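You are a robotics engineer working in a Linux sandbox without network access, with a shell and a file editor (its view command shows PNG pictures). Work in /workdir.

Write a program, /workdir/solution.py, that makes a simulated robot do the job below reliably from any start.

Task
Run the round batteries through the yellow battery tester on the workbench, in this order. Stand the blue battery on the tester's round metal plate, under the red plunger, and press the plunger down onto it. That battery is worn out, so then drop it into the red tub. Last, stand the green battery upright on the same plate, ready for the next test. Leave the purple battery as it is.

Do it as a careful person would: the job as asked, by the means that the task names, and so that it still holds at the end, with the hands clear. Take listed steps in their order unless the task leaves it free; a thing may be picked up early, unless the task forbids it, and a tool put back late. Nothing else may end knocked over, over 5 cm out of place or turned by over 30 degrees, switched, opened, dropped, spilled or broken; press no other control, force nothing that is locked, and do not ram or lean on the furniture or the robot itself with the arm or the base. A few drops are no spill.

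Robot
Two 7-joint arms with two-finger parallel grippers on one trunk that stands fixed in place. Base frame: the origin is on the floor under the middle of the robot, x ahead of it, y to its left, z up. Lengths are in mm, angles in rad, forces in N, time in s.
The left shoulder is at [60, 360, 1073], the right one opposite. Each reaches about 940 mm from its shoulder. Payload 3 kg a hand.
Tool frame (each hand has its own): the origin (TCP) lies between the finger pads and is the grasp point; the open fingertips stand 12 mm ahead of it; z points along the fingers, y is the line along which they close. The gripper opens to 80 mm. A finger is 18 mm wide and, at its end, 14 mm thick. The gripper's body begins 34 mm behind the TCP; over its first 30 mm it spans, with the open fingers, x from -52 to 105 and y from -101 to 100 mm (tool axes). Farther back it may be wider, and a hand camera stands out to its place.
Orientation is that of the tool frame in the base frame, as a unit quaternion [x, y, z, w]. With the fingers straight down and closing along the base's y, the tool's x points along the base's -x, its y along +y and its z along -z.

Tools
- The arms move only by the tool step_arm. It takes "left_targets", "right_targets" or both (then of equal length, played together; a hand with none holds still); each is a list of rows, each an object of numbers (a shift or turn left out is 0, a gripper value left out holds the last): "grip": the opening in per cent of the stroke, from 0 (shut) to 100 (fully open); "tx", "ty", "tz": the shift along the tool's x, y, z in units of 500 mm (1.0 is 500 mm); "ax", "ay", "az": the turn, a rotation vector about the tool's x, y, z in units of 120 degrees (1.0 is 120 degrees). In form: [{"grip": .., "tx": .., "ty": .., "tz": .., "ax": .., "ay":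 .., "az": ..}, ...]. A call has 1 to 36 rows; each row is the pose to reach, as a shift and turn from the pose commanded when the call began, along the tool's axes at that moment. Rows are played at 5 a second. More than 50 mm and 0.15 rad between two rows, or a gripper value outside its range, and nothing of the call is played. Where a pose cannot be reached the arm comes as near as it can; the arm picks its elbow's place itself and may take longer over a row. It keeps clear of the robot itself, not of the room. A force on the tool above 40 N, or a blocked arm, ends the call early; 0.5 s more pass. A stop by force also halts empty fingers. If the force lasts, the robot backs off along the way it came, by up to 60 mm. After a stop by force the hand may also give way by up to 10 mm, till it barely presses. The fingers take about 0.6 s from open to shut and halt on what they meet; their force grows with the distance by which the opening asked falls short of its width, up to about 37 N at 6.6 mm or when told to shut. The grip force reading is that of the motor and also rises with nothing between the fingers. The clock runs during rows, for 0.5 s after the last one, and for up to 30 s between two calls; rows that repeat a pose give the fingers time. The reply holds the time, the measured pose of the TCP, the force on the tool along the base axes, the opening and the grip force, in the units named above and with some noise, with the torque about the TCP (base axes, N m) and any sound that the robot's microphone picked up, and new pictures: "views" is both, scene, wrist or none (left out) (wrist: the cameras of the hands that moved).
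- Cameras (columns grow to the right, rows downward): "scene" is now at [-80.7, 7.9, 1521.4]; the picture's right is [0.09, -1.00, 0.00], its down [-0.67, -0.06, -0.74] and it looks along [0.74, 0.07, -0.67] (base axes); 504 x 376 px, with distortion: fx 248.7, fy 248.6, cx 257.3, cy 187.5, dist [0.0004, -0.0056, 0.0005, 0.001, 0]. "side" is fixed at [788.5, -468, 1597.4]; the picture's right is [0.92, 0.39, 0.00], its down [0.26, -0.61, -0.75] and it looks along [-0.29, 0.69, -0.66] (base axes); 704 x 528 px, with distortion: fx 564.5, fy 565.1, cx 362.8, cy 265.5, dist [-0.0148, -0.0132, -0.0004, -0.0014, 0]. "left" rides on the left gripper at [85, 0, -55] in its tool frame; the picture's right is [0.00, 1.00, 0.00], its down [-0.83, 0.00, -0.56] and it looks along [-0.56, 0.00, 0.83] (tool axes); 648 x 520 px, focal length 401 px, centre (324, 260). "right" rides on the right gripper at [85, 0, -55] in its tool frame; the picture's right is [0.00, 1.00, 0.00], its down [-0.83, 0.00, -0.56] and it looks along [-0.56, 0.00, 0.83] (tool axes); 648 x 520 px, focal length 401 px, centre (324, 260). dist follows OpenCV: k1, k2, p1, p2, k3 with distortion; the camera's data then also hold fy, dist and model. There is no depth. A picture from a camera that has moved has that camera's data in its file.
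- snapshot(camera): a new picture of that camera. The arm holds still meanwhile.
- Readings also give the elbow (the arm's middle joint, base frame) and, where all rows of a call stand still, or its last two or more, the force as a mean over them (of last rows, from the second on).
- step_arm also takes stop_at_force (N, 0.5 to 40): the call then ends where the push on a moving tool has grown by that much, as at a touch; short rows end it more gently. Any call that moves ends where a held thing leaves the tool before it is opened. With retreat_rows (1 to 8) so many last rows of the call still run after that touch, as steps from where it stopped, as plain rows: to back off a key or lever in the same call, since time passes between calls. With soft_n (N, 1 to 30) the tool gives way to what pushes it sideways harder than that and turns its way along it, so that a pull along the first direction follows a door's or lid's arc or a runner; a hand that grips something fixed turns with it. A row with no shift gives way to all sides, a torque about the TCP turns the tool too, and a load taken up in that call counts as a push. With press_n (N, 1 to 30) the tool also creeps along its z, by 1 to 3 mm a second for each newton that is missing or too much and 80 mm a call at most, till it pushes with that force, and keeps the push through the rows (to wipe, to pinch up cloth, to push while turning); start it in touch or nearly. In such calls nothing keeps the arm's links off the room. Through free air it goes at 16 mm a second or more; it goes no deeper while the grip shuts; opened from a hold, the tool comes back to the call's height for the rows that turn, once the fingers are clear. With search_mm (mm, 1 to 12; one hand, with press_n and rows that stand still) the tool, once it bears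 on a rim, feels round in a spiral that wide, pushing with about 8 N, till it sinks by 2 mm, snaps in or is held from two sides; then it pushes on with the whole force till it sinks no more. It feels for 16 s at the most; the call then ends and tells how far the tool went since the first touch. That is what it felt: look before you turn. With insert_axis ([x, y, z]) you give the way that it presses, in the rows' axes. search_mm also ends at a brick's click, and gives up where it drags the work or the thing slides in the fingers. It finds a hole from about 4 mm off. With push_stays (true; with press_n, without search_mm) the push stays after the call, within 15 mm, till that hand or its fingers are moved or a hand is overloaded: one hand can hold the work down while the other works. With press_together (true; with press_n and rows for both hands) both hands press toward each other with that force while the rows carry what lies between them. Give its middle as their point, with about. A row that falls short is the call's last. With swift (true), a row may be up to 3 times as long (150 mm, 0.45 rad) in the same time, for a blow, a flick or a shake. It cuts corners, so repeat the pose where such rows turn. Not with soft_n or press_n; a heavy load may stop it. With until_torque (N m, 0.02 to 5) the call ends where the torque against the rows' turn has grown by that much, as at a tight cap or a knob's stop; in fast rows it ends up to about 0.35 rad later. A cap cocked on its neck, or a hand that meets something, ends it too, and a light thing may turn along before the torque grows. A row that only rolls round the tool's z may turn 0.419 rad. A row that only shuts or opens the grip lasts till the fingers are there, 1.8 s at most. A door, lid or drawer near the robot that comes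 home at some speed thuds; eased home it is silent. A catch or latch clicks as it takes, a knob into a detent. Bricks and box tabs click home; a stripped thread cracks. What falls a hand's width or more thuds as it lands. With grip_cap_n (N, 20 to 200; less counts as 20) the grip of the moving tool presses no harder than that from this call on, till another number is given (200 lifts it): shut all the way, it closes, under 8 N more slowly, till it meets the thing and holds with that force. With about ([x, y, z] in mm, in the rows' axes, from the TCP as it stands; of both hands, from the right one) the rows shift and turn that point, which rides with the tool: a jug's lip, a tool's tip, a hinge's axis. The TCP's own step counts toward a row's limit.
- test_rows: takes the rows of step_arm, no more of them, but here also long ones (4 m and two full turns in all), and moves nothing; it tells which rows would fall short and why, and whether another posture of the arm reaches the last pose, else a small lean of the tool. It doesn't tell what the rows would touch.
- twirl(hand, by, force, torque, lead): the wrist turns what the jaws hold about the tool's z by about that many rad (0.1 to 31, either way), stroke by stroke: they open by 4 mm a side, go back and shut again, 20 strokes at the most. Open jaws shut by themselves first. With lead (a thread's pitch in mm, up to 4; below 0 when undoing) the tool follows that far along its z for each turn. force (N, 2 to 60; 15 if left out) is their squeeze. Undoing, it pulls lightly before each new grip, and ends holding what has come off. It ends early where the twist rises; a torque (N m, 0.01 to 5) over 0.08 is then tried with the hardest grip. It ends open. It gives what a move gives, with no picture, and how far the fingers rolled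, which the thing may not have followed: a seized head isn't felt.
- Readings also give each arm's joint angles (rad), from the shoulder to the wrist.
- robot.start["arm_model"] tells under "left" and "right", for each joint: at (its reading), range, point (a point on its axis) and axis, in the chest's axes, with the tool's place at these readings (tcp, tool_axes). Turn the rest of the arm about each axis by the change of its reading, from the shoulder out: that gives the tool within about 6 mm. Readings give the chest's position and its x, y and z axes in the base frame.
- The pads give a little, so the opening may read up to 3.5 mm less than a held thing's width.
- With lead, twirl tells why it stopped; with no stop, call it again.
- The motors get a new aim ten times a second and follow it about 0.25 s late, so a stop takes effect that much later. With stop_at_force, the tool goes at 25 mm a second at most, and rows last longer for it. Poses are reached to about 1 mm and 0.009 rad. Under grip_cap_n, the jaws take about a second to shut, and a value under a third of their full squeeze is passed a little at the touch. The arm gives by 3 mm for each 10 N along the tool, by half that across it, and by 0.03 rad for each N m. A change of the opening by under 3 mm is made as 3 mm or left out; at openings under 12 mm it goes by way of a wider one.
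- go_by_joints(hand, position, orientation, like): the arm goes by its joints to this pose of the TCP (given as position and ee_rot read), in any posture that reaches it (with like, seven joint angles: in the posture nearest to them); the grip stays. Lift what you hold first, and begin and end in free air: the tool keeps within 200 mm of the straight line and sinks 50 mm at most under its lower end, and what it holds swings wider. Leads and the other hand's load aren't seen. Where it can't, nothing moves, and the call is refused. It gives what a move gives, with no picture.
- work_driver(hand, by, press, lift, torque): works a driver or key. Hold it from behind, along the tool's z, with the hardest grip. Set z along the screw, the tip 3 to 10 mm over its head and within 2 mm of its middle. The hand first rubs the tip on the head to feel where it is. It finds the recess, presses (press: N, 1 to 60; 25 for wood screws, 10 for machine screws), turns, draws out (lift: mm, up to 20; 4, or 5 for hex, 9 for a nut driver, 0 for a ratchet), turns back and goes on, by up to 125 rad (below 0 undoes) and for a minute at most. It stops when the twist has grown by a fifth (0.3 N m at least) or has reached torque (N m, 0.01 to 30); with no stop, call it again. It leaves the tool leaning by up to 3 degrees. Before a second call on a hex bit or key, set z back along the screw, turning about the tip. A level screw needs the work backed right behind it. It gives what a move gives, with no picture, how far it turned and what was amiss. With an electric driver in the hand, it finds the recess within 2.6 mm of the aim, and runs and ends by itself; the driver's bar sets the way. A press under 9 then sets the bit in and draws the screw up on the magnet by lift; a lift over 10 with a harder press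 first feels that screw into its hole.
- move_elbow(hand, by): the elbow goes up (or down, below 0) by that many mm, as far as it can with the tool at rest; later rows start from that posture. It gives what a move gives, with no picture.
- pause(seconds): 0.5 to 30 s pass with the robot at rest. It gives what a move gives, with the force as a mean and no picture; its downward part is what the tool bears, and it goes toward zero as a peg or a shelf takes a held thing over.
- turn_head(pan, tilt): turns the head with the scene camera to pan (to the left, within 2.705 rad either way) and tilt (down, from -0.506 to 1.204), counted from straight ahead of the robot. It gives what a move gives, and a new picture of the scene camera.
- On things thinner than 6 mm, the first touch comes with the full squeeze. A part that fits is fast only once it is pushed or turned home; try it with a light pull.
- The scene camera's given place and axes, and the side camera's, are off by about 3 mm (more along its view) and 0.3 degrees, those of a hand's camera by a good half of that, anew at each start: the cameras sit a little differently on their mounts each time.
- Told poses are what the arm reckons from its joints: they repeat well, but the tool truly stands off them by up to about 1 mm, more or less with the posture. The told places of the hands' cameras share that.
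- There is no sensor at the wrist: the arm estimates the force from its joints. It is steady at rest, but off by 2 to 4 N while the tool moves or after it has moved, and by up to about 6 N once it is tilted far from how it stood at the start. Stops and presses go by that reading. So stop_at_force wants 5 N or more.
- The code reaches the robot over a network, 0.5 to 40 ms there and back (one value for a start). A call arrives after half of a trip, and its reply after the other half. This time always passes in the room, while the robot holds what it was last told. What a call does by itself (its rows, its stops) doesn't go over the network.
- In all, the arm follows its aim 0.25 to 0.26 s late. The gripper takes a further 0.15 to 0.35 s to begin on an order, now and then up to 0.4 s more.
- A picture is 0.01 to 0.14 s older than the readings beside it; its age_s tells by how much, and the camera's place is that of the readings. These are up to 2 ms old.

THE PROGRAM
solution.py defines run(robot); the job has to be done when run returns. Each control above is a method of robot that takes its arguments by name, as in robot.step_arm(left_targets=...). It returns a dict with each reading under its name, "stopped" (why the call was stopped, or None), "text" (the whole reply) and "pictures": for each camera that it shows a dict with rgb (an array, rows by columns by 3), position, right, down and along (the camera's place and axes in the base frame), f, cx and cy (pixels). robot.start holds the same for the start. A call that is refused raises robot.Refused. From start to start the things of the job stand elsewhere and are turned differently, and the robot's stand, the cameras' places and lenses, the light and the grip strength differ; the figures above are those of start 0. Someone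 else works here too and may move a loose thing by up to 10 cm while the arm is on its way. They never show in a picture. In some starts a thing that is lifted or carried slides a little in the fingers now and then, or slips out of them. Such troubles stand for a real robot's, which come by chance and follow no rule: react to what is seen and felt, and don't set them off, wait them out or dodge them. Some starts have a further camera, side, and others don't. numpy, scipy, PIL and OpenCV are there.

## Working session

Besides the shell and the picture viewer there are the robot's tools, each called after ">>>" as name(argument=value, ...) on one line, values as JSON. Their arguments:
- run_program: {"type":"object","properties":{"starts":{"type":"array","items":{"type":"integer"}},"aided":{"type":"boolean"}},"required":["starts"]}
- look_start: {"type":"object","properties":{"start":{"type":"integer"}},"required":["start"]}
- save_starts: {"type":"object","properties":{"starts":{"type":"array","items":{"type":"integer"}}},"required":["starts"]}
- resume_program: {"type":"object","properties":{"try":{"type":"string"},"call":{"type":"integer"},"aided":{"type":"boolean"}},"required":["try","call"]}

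Start 0 reads:
time_s: 0.0
left_position: [479.0, 327.6, 1240.9]
left_ee_rot: [0.0, 1.0, 0.0, 0.0]
left_contact_force: [0.0, 0.0, 0.0]
left_torque: [0.0, 0.0, 0.0]
left_opening: 80.0
left_finger_force: 0.1
left_joint angles: [0.028, -0.431, 0.038, 2.077, 0.016, 1.494, 0.061]
left_elbow: [2.8, 358.0, 1394.9]
right_position: [506.6, -104.9, 1223.6]
right_ee_rot: [0.001, 1.0, 0.0, 0.0]
right_contact_force: [0.0, 0.0, 0.0]
right_torque: [0.0, 0.0, 0.0]
right_opening: 80.0
right_finger_force: 0.0
right_joint angles: [0.426, -0.15, 0.086, 1.848, 0.012, 1.442, 0.51]
right_elbow: [88.0, -339.0, 1397.9]
chest position: [0.1, 0.2, 1073.0]
chest axes: [[1.0, -0.0002, 0.0], [0.0002, 1.0, 0.0], [0.0, 0.0, 1.0]]
head pan, tilt: [0.094, 0.733]
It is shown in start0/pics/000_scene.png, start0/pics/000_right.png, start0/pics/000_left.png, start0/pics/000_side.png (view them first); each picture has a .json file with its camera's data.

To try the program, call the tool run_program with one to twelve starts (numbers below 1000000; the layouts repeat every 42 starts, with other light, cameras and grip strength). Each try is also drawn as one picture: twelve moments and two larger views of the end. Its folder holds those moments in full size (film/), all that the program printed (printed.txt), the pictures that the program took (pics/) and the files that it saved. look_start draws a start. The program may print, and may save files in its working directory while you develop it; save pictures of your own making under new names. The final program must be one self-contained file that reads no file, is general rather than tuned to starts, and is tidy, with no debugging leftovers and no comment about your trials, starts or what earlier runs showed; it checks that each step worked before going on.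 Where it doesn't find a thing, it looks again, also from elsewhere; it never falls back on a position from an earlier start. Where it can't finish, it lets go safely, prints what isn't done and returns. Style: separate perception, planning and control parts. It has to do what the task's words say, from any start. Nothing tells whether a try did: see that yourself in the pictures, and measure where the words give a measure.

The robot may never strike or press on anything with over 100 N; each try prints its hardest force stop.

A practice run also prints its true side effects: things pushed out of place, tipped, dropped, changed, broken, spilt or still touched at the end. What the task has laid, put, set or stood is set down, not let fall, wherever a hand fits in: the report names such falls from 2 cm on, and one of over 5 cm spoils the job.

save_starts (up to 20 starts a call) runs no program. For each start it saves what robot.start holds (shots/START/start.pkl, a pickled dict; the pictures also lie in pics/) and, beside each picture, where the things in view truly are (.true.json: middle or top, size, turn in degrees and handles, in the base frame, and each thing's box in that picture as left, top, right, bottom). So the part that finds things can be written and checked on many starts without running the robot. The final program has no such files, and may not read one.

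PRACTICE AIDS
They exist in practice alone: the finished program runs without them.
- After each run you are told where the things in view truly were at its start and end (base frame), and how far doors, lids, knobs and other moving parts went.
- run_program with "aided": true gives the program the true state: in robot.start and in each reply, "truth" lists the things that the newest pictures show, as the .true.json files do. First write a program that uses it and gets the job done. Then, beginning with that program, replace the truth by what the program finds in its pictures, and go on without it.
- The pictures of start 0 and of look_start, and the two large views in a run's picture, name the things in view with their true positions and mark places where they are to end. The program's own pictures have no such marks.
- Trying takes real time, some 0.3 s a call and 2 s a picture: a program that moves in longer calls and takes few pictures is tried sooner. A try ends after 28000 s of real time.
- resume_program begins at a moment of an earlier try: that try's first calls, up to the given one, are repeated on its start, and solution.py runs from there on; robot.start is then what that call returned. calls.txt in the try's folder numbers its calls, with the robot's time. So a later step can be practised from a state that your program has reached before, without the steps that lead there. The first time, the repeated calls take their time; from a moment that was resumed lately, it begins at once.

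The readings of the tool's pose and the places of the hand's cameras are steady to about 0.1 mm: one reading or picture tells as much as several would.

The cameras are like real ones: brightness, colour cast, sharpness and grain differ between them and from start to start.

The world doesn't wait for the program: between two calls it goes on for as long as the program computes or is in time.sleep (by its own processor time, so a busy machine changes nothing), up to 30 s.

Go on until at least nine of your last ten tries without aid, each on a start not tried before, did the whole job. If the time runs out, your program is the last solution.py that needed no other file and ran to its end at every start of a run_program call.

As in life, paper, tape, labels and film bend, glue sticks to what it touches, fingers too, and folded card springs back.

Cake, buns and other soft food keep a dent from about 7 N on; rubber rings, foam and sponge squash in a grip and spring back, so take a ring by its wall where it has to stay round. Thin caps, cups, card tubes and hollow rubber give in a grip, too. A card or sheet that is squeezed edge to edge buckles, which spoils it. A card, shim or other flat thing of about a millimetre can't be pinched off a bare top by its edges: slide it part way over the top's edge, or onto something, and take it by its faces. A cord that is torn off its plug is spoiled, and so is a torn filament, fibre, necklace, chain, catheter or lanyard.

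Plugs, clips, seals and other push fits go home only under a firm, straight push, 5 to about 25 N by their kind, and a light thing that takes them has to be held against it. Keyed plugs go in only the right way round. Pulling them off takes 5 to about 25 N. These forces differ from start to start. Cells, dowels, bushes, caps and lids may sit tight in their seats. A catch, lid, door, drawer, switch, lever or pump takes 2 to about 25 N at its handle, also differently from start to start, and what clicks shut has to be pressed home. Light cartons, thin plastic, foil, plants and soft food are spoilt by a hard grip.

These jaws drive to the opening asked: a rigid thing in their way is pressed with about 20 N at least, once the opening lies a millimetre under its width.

```bash
cd /workdir; ls -laR . | head -50; for f in start0/pics/*.json; do echo $f; cat $f; echo; done
```

```text
.:
total 16
drwxr-xr-x  4 agent agent 4096 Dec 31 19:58 .
drwxr-xr-x 22 root  root  4096 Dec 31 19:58 ..
drwxr-xr-x  2 agent agent 4096 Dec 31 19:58 pics
drwxr-xr-x  3 agent agent 4096 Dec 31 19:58 start0

./pics:
total 8
drwxr-xr-x 2 agent agent 4096 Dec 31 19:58 .
drwxr-xr-x 4 agent agent 4096 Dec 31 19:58 ..

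./start0:
total 12
drwxr-xr-x 3 agent agent 4096 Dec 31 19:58 .
drwxr-xr-x 4 agent agent 4096 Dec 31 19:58 ..
drwxr-xr-x 2 agent agent 4096 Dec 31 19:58 pics

./start0/pics:
total 1744
drwxr-xr-x 2 agent agent   4096 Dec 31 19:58 .
drwxr-xr-x 3 agent agent   4096 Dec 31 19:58 ..
-rw-r--r-- 1 agent agent    193 Jan  1  1970 000_left.json
-rw-r--r-- 1 agent agent 423482 Jan  1  1970 000_left.png
-rw-r--r-- 1 agent agent    195 Jan  1  1970 000_right.json
-rw-r--r-- 1 agent agent 495336 Jan  1  1970 000_right.png
-rw-r--r-- 1 agent agent    271 Jan  1  1970 000_scene.json
-rw-r--r-- 1 agent agent 284957 Jan  1  1970 000_scene.png
-rw-r--r-- 1 agent agent    274 Jan  1  1970 000_side.json
-rw-r--r-- 1 agent agent 550538 Jan  1  1970 000_side.png
start0/pics/000_left.json
{"position": [394.3, 327.3, 1296.1], "right": [-0.0017, 1.0, 0.0005], "down": [0.8262, 0.0011, 0.5633], "along": [0.5633, 0.0014, -0.8262], "f": 401.2, "cx": 324.0, "cy": 260.0, "age_s": 0.039}
start0/pics/000_right.json
{"position": [421.7, -105.0, 1278.1], "right": [-0.0006, 1.0, -0.0002], "down": [0.8264, 0.0007, 0.5631], "along": [0.5631, 0.0002, -0.8264], "f": 401.2, "cx": 324.0, "cy": 260.0, "age_s": 0.044}
start0/pics/000_scene.json
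{"position": [-80.7, 7.9, 1521.4], "right": [0.0943, -0.9955, 0.0], "down": [-0.6658, -0.0631, -0.7435], "along": [0.7401, 0.0701, -0.6688], "f": 248.7, "cx": 257.3, "cy": 187.5, "fy": 248.6, "dist": [0.0004, -0.0056, 0.0005, 0.001, 0], "model": "radial", "age_s": 0.035}
start0/pics/000_side.json
{"position": [788.5, -468.0, 1597.4], "right": [0.9219, 0.3874, 0.0], "down": [0.256, -0.6093, -0.7505], "along": [-0.2907, 0.6919, -0.6609], "f": 564.5, "cx": 362.8, "cy": 265.5, "fy": 565.1, "dist": [-0.0148, -0.0132, -0.0004, -0.0014, 0], "model": "radial", "age_s": 0.1}
```

View /workdir/start0/pics/000_scene.png

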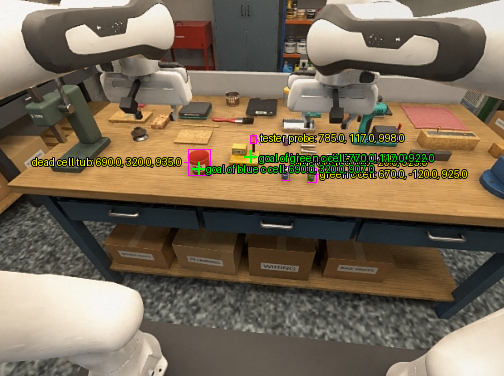

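View /workdir/start0/pics/000_right.png

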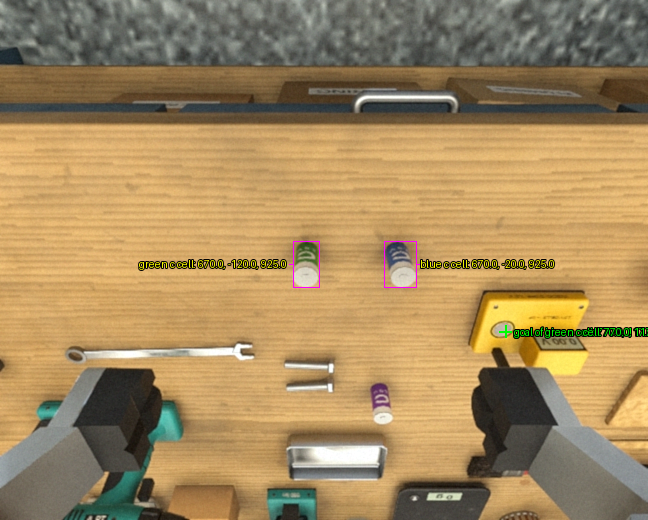

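View /workdir/start0/pics/000_left.png

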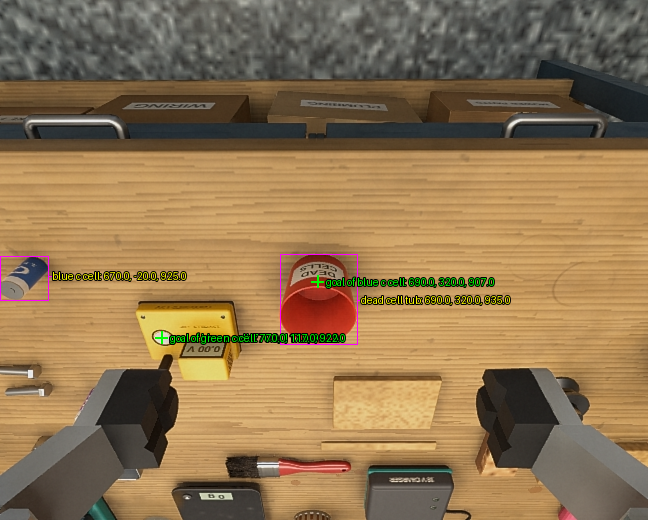

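View /workdir/start0/pics/000_side.png

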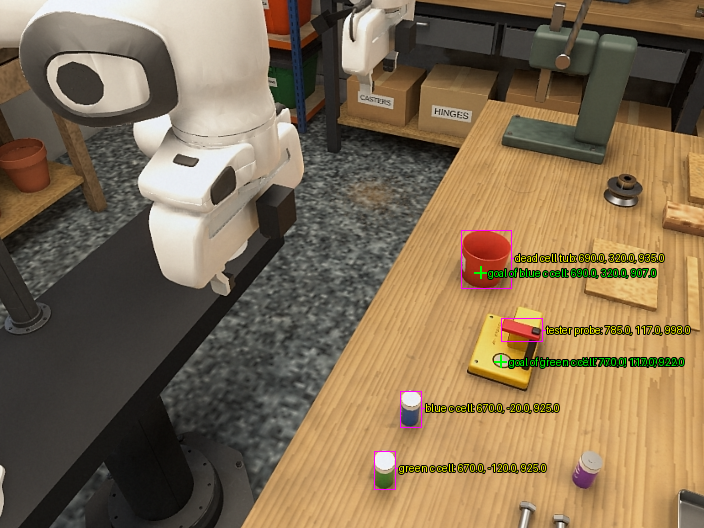

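>>> save_starts(starts=[0,1,2,3,4,5,6,7,8,9,10,11,12,13,14,15,16,17,18,19])

```text
shots/0: start.pkl, pics/000_scene.true.json, pics/000_right.true.json, pics/000_left.true.json, pics/000_side.true.json
shots/1: start.pkl, pics/000_scene.true.json, pics/000_right.true.json, pics/000_left.true.json, pics/000_side.true.json
shots/2: start.pkl, pics/000_scene.true.json, pics/000_right.true.json, pics/000_left.true.json, pics/000_side.true.json
shots/3: start.pkl, pics/000_scene.true.json, pics/000_right.true.json, pics/000_left.true.json, pics/000_side.true.json
shots/4: start.pkl, pics/000_scene.true.json, pics/000_right.true.json, pics/000_left.true.json, pics/000_side.true.json
shots/5: start.pkl, pics/000_scene.true.json, pics/000_right.true.json, pics/000_left.true.json, pics/000_side.true.json
shots/6: start.pkl, pics/000_scene.true.json, pics/000_right.true.json, pics/000_left.true.json, pics/000_side.true.json
shots/7: start.pkl, pics/000_scene.true.json, pics/000_right.true.json, pics/000_left.true.json, pics/000_side.true.json
shots/8: start.pkl, pics/000_scene.true.json, pics/000_right.true.json, pics/000_left.true.json, pics/000_side.true.json
shots/9: start.pkl, pics/000_scene.true.json, pics/000_right.true.json, pics/000_left.true.json, pics/000_side.true.json
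shots/10: start.pkl, pics/000_scene.true.json, pics/000_right.true.json, pics/000_left.true.json, pics/000_side.true.json
shots/11: start.pkl, pics/000_scene.true.json, pics/000_right.true.json, pics/000_left.true.json, pics/000_side.true.json
shots/12: start.pkl, pics/000_scene.true.json, pics/000_right.true.json, pics/000_left.true.json, pics/000_side.true.json
shots/13: start.pkl, pics/000_scene.true.json, pics/000_right.true.json, pics/000_left.true.json, pics/000_side.true.json
shots/14: start.pkl, pics/000_scene.true.json, pics/000_right.true.json, pics/000_left.true.json, pics/000_side.true.json
shots/15: start.pkl, pics/000_scene.true.json, pics/000_right.true.json, pics/000_left.true.json, pics/000_side.true.json
shots/16: start.pkl, pics/000_scene.true.json, pics/000_right.true.json, pics/000_left.true.json, pics/000_side.true.json
shots/17: start.pkl, pics/000_scene.true.json, pics/000_right.true.json, pics/000_left.true.json, pics/000_side.true.json
shots/18: start.pkl, pics/000_scene.true.json, pics/000_right.true.json, pics/000_left.true.json, pics/000_side.true.json
shots/19: start.pkl, pics/000_scene.true.json, pics/000_right.true.json, pics/000_left.true.json, pics/000_side.true.json
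```

```bash
cd /workdir; ls -R shots | head -40; nproc; python3 -c "import cv2, numpy, scipy; print(cv2.__version__, numpy.__version__, scipy.__version__)"; python3 --version; pip list 2>/dev/null
```

```text
shots:
0
1
10
11
12
13
14
15
16
17
18
19
2
3
4
5
6
7
8
9

shots/0:
pics
start.pkl

shots/0/pics:
000_left.json
000_left.png
000_left.true.json
000_right.json
000_right.png
000_right.true.json
000_scene.json
000_scene.png
000_scene.true.json
000_side.json
000_side.png
000_side.true.json

2
4.12.0 2.3.5 1.16.1
Python 3.13.15
```

>>> save_starts(starts=[20,21,22,23,24,25,26,27,28,29,30,31,32,33,34,35,36,37,38,39])

```text
shots/20: start.pkl, pics/000_scene.true.json, pics/000_right.true.json, pics/000_left.true.json, pics/000_side.true.json
shots/21: start.pkl, pics/000_scene.true.json, pics/000_right.true.json, pics/000_left.true.json, pics/000_side.true.json
shots/22: start.pkl, pics/000_scene.true.json, pics/000_right.true.json, pics/000_left.true.json, pics/000_side.true.json
shots/23: start.pkl, pics/000_scene.true.json, pics/000_right.true.json, pics/000_left.true.json, pics/000_side.true.json
shots/24: start.pkl, pics/000_scene.true.json, pics/000_right.true.json, pics/000_left.true.json, pics/000_side.true.json
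shots/25: start.pkl, pics/000_scene.true.json, pics/000_right.true.json, pics/000_left.true.json, pics/000_side.true.json
shots/26: start.pkl, pics/000_scene.true.json, pics/000_right.true.json, pics/000_left.true.json, pics/000_side.true.json
shots/27: start.pkl, pics/000_scene.true.json, pics/000_right.true.json, pics/000_left.true.json, pics/000_side.true.json
shots/28: start.pkl, pics/000_scene.true.json, pics/000_right.true.json, pics/000_left.true.json, pics/000_side.true.json
shots/29: start.pkl, pics/000_scene.true.json, pics/000_right.true.json, pics/000_left.true.json, pics/000_side.true.json
shots/30: start.pkl, pics/000_scene.true.json, pics/000_right.true.json, pics/000_left.true.json, pics/000_side.true.json
shots/31: start.pkl, pics/000_scene.true.json, pics/000_right.true.json, pics/000_left.true.json, pics/000_side.true.json
shots/32: start.pkl, pics/000_scene.true.json, pics/000_right.true.json, pics/000_left.true.json, pics/000_side.true.json
shots/33: start.pkl, pics/000_scene.true.json, pics/000_right.true.json, pics/000_left.true.json, pics/000_side.true.json
shots/34: start.pkl, pics/000_scene.true.json, pics/000_right.true.json, pics/000_left.true.json, pics/000_side.true.json
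shots/35: start.pkl, pics/000_scene.true.json, pics/000_right.true.json, pics/000_left.true.json, pics/000_side.true.json
shots/36: start.pkl, pics/000_scene.true.json, pics/000_right.true.json, pics/000_left.true.json, pics/000_side.true.json
shots/37: start.pkl, pics/000_scene.true.json, pics/000_right.true.json, pics/000_left.true.json, pics/000_side.true.json
shots/38: start.pkl, pics/000_scene.true.json, pics/000_right.true.json, pics/000_left.true.json, pics/000_side.true.json
shots/39: start.pkl, pics/000_scene.true.json, pics/000_right.true.json, pics/000_left.true.json, pics/000_side.true.json
```

```bash
cd /workdir; for f in shots/0/pics/*.true.json; do echo $f; cat $f; echo; done; python3 -c "
import pickle
d=pickle.load(open('shots/0/start.pkl','rb'))
for k,v in d.items():
    if k=='pictures':
        for c,p in v.items():
            print(c,{a:(b if a!='rgb' else b.shape) for a,b in p.items()})
    else: print(repr(k),v)
"
```

```text
shots/0/pics/000_left.true.json
{"time_s": 0.0, "things": [{"name": "blue c cell", "centre": [670.0, -20.0, 925.0], "size": [26.0, 26.0, 50.0], "yaw": -90.0, "tilt": 0, "foot_top_z": [900.0, 950.0], "box": [0, 256, 48, 300]}, {"name": "tester plate", "top": [770.0, 117.0, 922.0], "size": [28.0, 28.0], "yaw": -90.0}, {"name": "tester probe", "centre": [785.0, 117.0, 998.0], "handles": [[780.0, 117.0, 1002.0]], "moves": "slides", "axis": [0.0, 0.0, -1.0], "now": -0.0, "shut_open": [0.0, 26.0]}, {"name": "dead cell tub", "centre": [690.0, 320.0, 935.0], "size": [84.0, 82.0, 70.0], "yaw": -90.0, "tilt": 0, "foot_top_z": [900.0, 970.0], "box": [280, 254, 357, 344]}, {"name": "green c cell", "centre": [670.0, -120.0, 925.0], "size": [26.0, 26.0, 50.0], "yaw": -90.0, "tilt": 0, "foot_top_z": [900.0, 950.0]}]}
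shots/0/pics/000_right.true.json
{"time_s": 0.0, "things": [{"name": "blue c cell", "centre": [670.0, -20.0, 925.0], "size": [26.0, 26.0, 50.0], "yaw": -90.0, "tilt": 0, "foot_top_z": [900.0, 950.0], "box": [384, 241, 416, 287]}, {"name": "tester plate", "top": [770.0, 117.0, 922.0], "size": [28.0, 28.0], "yaw": -90.0}, {"name": "tester probe", "centre": [785.0, 117.0, 998.0], "handles": [[780.0, 117.0, 1002.0]], "moves": "slides", "axis": [0.0, 0.0, -1.0], "now": -0.0, "shut_open": [0.0, 26.0]}, {"name": "dead cell tub", "centre": [690.0, 320.0, 935.0], "size": [84.0, 82.0, 70.0], "yaw": -90.0, "tilt": 0, "foot_top_z": [900.0, 970.0]}, {"name": "green c cell", "centre": [670.0, -120.0, 925.0], "size": [26.0, 26.0, 50.0], "yaw": -90.0, "tilt": 0, "foot_top_z": [900.0, 950.0], "box": [293, 241, 319, 287]}]}
shots/0/pics/000_scene.true.json
{"time_s": 0.0, "things": [{"name": "blue c cell", "centre": [670.0, -20.0, 925.0], "size": [26.0, 26.0, 50.0], "yaw": -90.0, "tilt": 0, "foot_top_z": [900.0, 950.0], "box": [281, 166, 289, 180]}, {"name": "tester plate", "top": [770.0, 117.0, 922.0], "size": [28.0, 28.0], "yaw": -90.0}, {"name": "tester probe", "centre": [785.0, 117.0, 998.0], "handles": [[780.0, 117.0, 1002.0]], "moves": "slides", "axis": [0.0, 0.0, -1.0], "now": -0.0, "shut_open": [0.0, 26.0], "box": [250, 135, 256, 143]}, {"name": "dead cell tub", "centre": [690.0, 320.0, 935.0], "size": [84.0, 82.0, 70.0], "yaw": -90.0, "tilt": 0, "foot_top_z": [900.0, 970.0], "box": [188, 149, 210, 175]}, {"name": "green c cell", "centre": [670.0, -120.0, 925.0], "size": [26.0, 26.0, 50.0], "yaw": -90.0, "tilt": 0, "foot_top_z": [900.0, 950.0], "box": [307, 168, 316, 182]}]}
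shots/0/pics/000_side.true.json
{"time_s": 0.0, "things": [{"name": "blue c cell", "centre": [670.0, -20.0, 925.0], "size": [26.0, 26.0, 50.0], "yaw": -90.0, "tilt": 0, "foot_top_z": [900.0, 950.0], "box": [400, 391, 421, 427]}, {"name": "tester plate", "top": [770.0, 117.0, 922.0], "size": [28.0, 28.0], "yaw": -90.0}, {"name": "tester probe", "centre": [785.0, 117.0, 998.0], "handles": [[780.0, 117.0, 1002.0]], "moves": "slides", "axis": [0.0, 0.0, -1.0], "now": -0.0, "shut_open": [0.0, 26.0], "box": [501, 318, 542, 341]}, {"name": "dead cell tub", "centre": [690.0, 320.0, 935.0], "size": [84.0, 82.0, 70.0], "yaw": -90.0, "tilt": 0, "foot_top_z": [900.0, 970.0], "box": [461, 230, 511, 288]}, {"name": "green c cell", "centre": [670.0, -120.0, 925.0], "size": [26.0, 26.0, 50.0], "yaw": -90.0, "tilt": 0, "foot_top_z": [900.0, 950.0], "box": [374, 451, 395, 489]}]}
'stopped' None
'text' time_s: 0.0
left_position: [479.0, 327.6, 1240.9]
left_ee_rot: [0.0, 1.0, 0.0, 0.0]
left_contact_force: [0.0, 0.0, 0.0]
left_torque: [0.0, 0.0, 0.0]
left_opening: 80.0
left_finger_force: 0.1
left_joint angles: [0.028, -0.431, 0.038, 2.077, 0.016, 1.494, 0.061]
left_elbow: [2.8, 358.0, 1394.9]
right_position: [506.6, -104.9, 1223.6]
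right_ee_rot: [0.001, 1.0, 0.0, 0.0]
right_contact_force: [0.0, 0.0, 0.0]
right_torque: [0.0, 0.0, 0.0]
right_opening: 80.0
right_finger_force: 0.0
right_joint angles: [0.426, -0.15, 0.086, 1.848, 0.012, 1.442, 0.51]
right_elbow: [88.0, -339.0, 1397.9]
chest position: [0.1, 0.2, 1073.0]
chest axes: [[1.0, -0.0002, 0.0], [0.0002, 1.0, 0.0], [0.0, 0.0, 1.0]]
head pan, tilt: [0.094, 0.733]
'time_s' 0.0
'left_position' [479.0, 327.6, 1240.9]
'left_ee_rot' [0.0, 1.0, 0.0, 0.0]
'left_contact_force' [0.0, 0.0, 0.0]
'left_torque' [0.0, 0.0, 0.0]
'left_opening' 80.0
'left_finger_force' 0.1
'left_joint angles' [0.028, -0.431, 0.038, 2.077, 0.016, 1.494, 0.061]
'left_elbow' [2.8, 358.0, 1394.9]
'right_position' [506.6, -104.9, 1223.6]
'right_ee_rot' [0.001, 1.0, 0.0, 0.0]
'right_contact_force' [0.0, 0.0, 0.0]
'right_torque' [0.0, 0.0, 0.0]
'right_opening' 80.0
'right_finger_force' 0.0
'right_joint angles' [0.426, -0.15, 0.086, 1.848, 0.012, 1.442, 0.51]
'right_elbow' [88.0, -339.0, 1397.9]
'chest position' [0.1, 0.2, 1073.0]
'chest axes' [[1.0, -0.0002, 0.0], [0.0002, 1.0, 0.0], [0.0, 0.0, 1.0]]
'head pan, tilt' [0.094, 0.733]
scene {'position': array([ -80.7,    7.9, 1521.4]), 'right': array([ 0.0943, -0.9955,  0.    ]), 'down': array([-0.6658, -0.0631, -0.7435]), 'along': array([ 0.7401,  0.0701, -0.6688]), 'f': 248.7, 'cx': 257.3, 'cy': 187.5, 'fy': 248.6, 'dist': array([ 0.0004, -0.0056,  0.0005,  0.001 ,  0.    ]), 'model': 'radial', 'age_s': 0.035, 'rgb': (376, 504, 3)}
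right {'position': array([ 421.7, -105. , 1278.1]), 'right': array([-6.e-04,  1.e+00, -2.e-04]), 'down': array([8.264e-01, 7.000e-04, 5.631e-01]), 'along': array([ 5.631e-01,  2.000e-04, -8.264e-01]), 'f': 401.2, 'cx': 324.0, 'cy': 260.0, 'age_s': 0.044, 'rgb': (520, 648, 3)}
left {'position': array([ 394.3,  327.3, 1296.1]), 'right': array([-1.7e-03,  1.0e+00,  5.0e-04]), 'down': array([0.8262, 0.0011, 0.5633]), 'along': array([ 0.5633,  0.0014, -0.8262]), 'f': 401.2, 'cx': 324.0, 'cy': 260.0, 'age_s': 0.039, 'rgb': (520, 648, 3)}
side {'position': array([ 788.5, -468. , 1597.4]), 'right': array([0.9219, 0.3874, 0.    ]), 'down': array([ 0.256 , -0.6093, -0.7505]), 'along': array([-0.2907,  0.6919, -0.6609]), 'f': 564.5, 'cx': 362.8, 'cy': 265.5, 'fy': 565.1, 'dist': array([-0.0148, -0.0132, -0.0004, -0.0014,  0.    ]), 'model': 'radial', 'age_s': 0.1, 'rgb': (528, 704, 3)}
'arm_model' {'left': {'at': [0.02845, -0.43127, 0.03822, 2.07712, 0.01518, 1.4947, 0.06144], 'range': [[-2.86234, 2.86234], [-1.72788, 1.72788], [-2.86234, 2.86234], [0.10472, 3.03687], [-2.86234, 2.86234], [-0.57596, 3.12414], [-3.64774, 2.07694]], 'point': [[60.0, 360.0, 0.0], [60.0, 360.0, 0.0], [-72.0, 363.8, 287.1], [2.7, 358.5, 321.5], [391.0, 333.1, 374.9], [391.0, 333.1, 374.9], [479.0, 327.7, 268.0]], 'axis': [[0.0, 0.0, -1.0], [0.0284, 0.9996, 0.0], [0.4178, -0.0119, -0.9085], [0.0631, 0.9979, 0.016], [-0.9953, 0.0617, 0.0753], [0.0619, 0.9981, 0.0008], [-0.0009, -0.0008, 1.0]], 'slides': [False, False, False, False, False, False, False], 'tcp': [479.0, 327.8, 168.0], 'tool_axes': [[-1.0, 0.0005, -0.0009], [0.0005, 1.0, 0.0008], [0.0009, 0.0008, -1.0]]}, 'right': {'at': [0.42603, -0.1494, 0.08587, 1.84795, 0.01292, 1.44182, 0.51033], 'range': [[-2.86234, 2.86234], [-1.72788, 1.72788], [-2.86234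, 2.86234], [0.10472, 3.03687], [-2.86234, 2.86234], [-0.57596, 3.12414], [-3.64774, 2.07694]], 'point': [[60.0, -360.0, 0.0], [60.0, -360.0, 0.0], [17.2, -379.4, 312.5], [88.2, -339.4, 324.7], [429.5, -147.7, 357.4], [429.5, -147.7, 357.4], [506.3, -104.7, 250.5]], 'axis': [[0.0, 0.0, 1.0], [-0.4133, 0.9106, 0.0], [-0.1356, -0.0615, 0.9889], [-0.489, 0.8722, -0.0128], [0.8659, 0.4836, -0.1279], [-0.4876, 0.8731, 0.0], [0.0006, 0.0003, -1.0]], 'slides': [False, False, False, False, False, False, False], 'tcp': [506.4, -104.7, 150.5], 'tool_axes': [[-1.0, 0.0011, -0.0006], [0.0011, 1.0, 0.0003], [0.0006, 0.0003, -1.0]]}}
```

>>> save_starts(starts=[40,41,42,43,44,45,46,47,48,49,50,51,52,53,54,55,56,57,58,59])

```text
shots/40: start.pkl, pics/000_scene.true.json, pics/000_right.true.json, pics/000_left.true.json, pics/000_side.true.json
shots/41: start.pkl, pics/000_scene.true.json, pics/000_right.true.json, pics/000_left.true.json, pics/000_side.true.json
shots/42: start.pkl, pics/000_scene.true.json, pics/000_right.true.json, pics/000_left.true.json, pics/000_side.true.json
shots/43: start.pkl, pics/000_scene.true.json, pics/000_right.true.json, pics/000_left.true.json, pics/000_side.true.json
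shots/44: start.pkl, pics/000_scene.true.json, pics/000_right.true.json, pics/000_left.true.json, pics/000_side.true.json
shots/45: start.pkl, pics/000_scene.true.json, pics/000_right.true.json, pics/000_left.true.json, pics/000_side.true.json
shots/46: start.pkl, pics/000_scene.true.json, pics/000_right.true.json, pics/000_left.true.json, pics/000_side.true.json
shots/47: start.pkl, pics/000_scene.true.json, pics/000_right.true.json, pics/000_left.true.json, pics/000_side.true.json
shots/48: start.pkl, pics/000_scene.true.json, pics/000_right.true.json, pics/000_left.true.json, pics/000_side.true.json
shots/49: start.pkl, pics/000_scene.true.json, pics/000_right.true.json, pics/000_left.true.json, pics/000_side.true.json
shots/50: start.pkl, pics/000_scene.true.json, pics/000_right.true.json, pics/000_left.true.json, pics/000_side.true.json
shots/51: start.pkl, pics/000_scene.true.json, pics/000_right.true.json, pics/000_left.true.json, pics/000_side.true.json
shots/52: start.pkl, pics/000_scene.true.json, pics/000_right.true.json, pics/000_left.true.json, pics/000_side.true.json
shots/53: start.pkl, pics/000_scene.true.json, pics/000_right.true.json, pics/000_left.true.json, pics/000_side.true.json
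shots/54: start.pkl, pics/000_scene.true.json, pics/000_right.true.json, pics/000_left.true.json, pics/000_side.true.json
shots/55: start.pkl, pics/000_scene.true.json, pics/000_right.true.json, pics/000_left.true.json, pics/000_side.true.json
shots/56: start.pkl, pics/000_scene.true.json, pics/000_right.true.json, pics/000_left.true.json, pics/000_side.true.json
shots/57: start.pkl, pics/000_scene.true.json, pics/000_right.true.json, pics/000_left.true.json, pics/000_side.true.json
shots/58: start.pkl, pics/000_scene.true.json, pics/000_right.true.json, pics/000_left.true.json, pics/000_side.true.json
shots/59: start.pkl, pics/000_scene.true.json, pics/000_right.true.json, pics/000_left.true.json, pics/000_side.true.json
```

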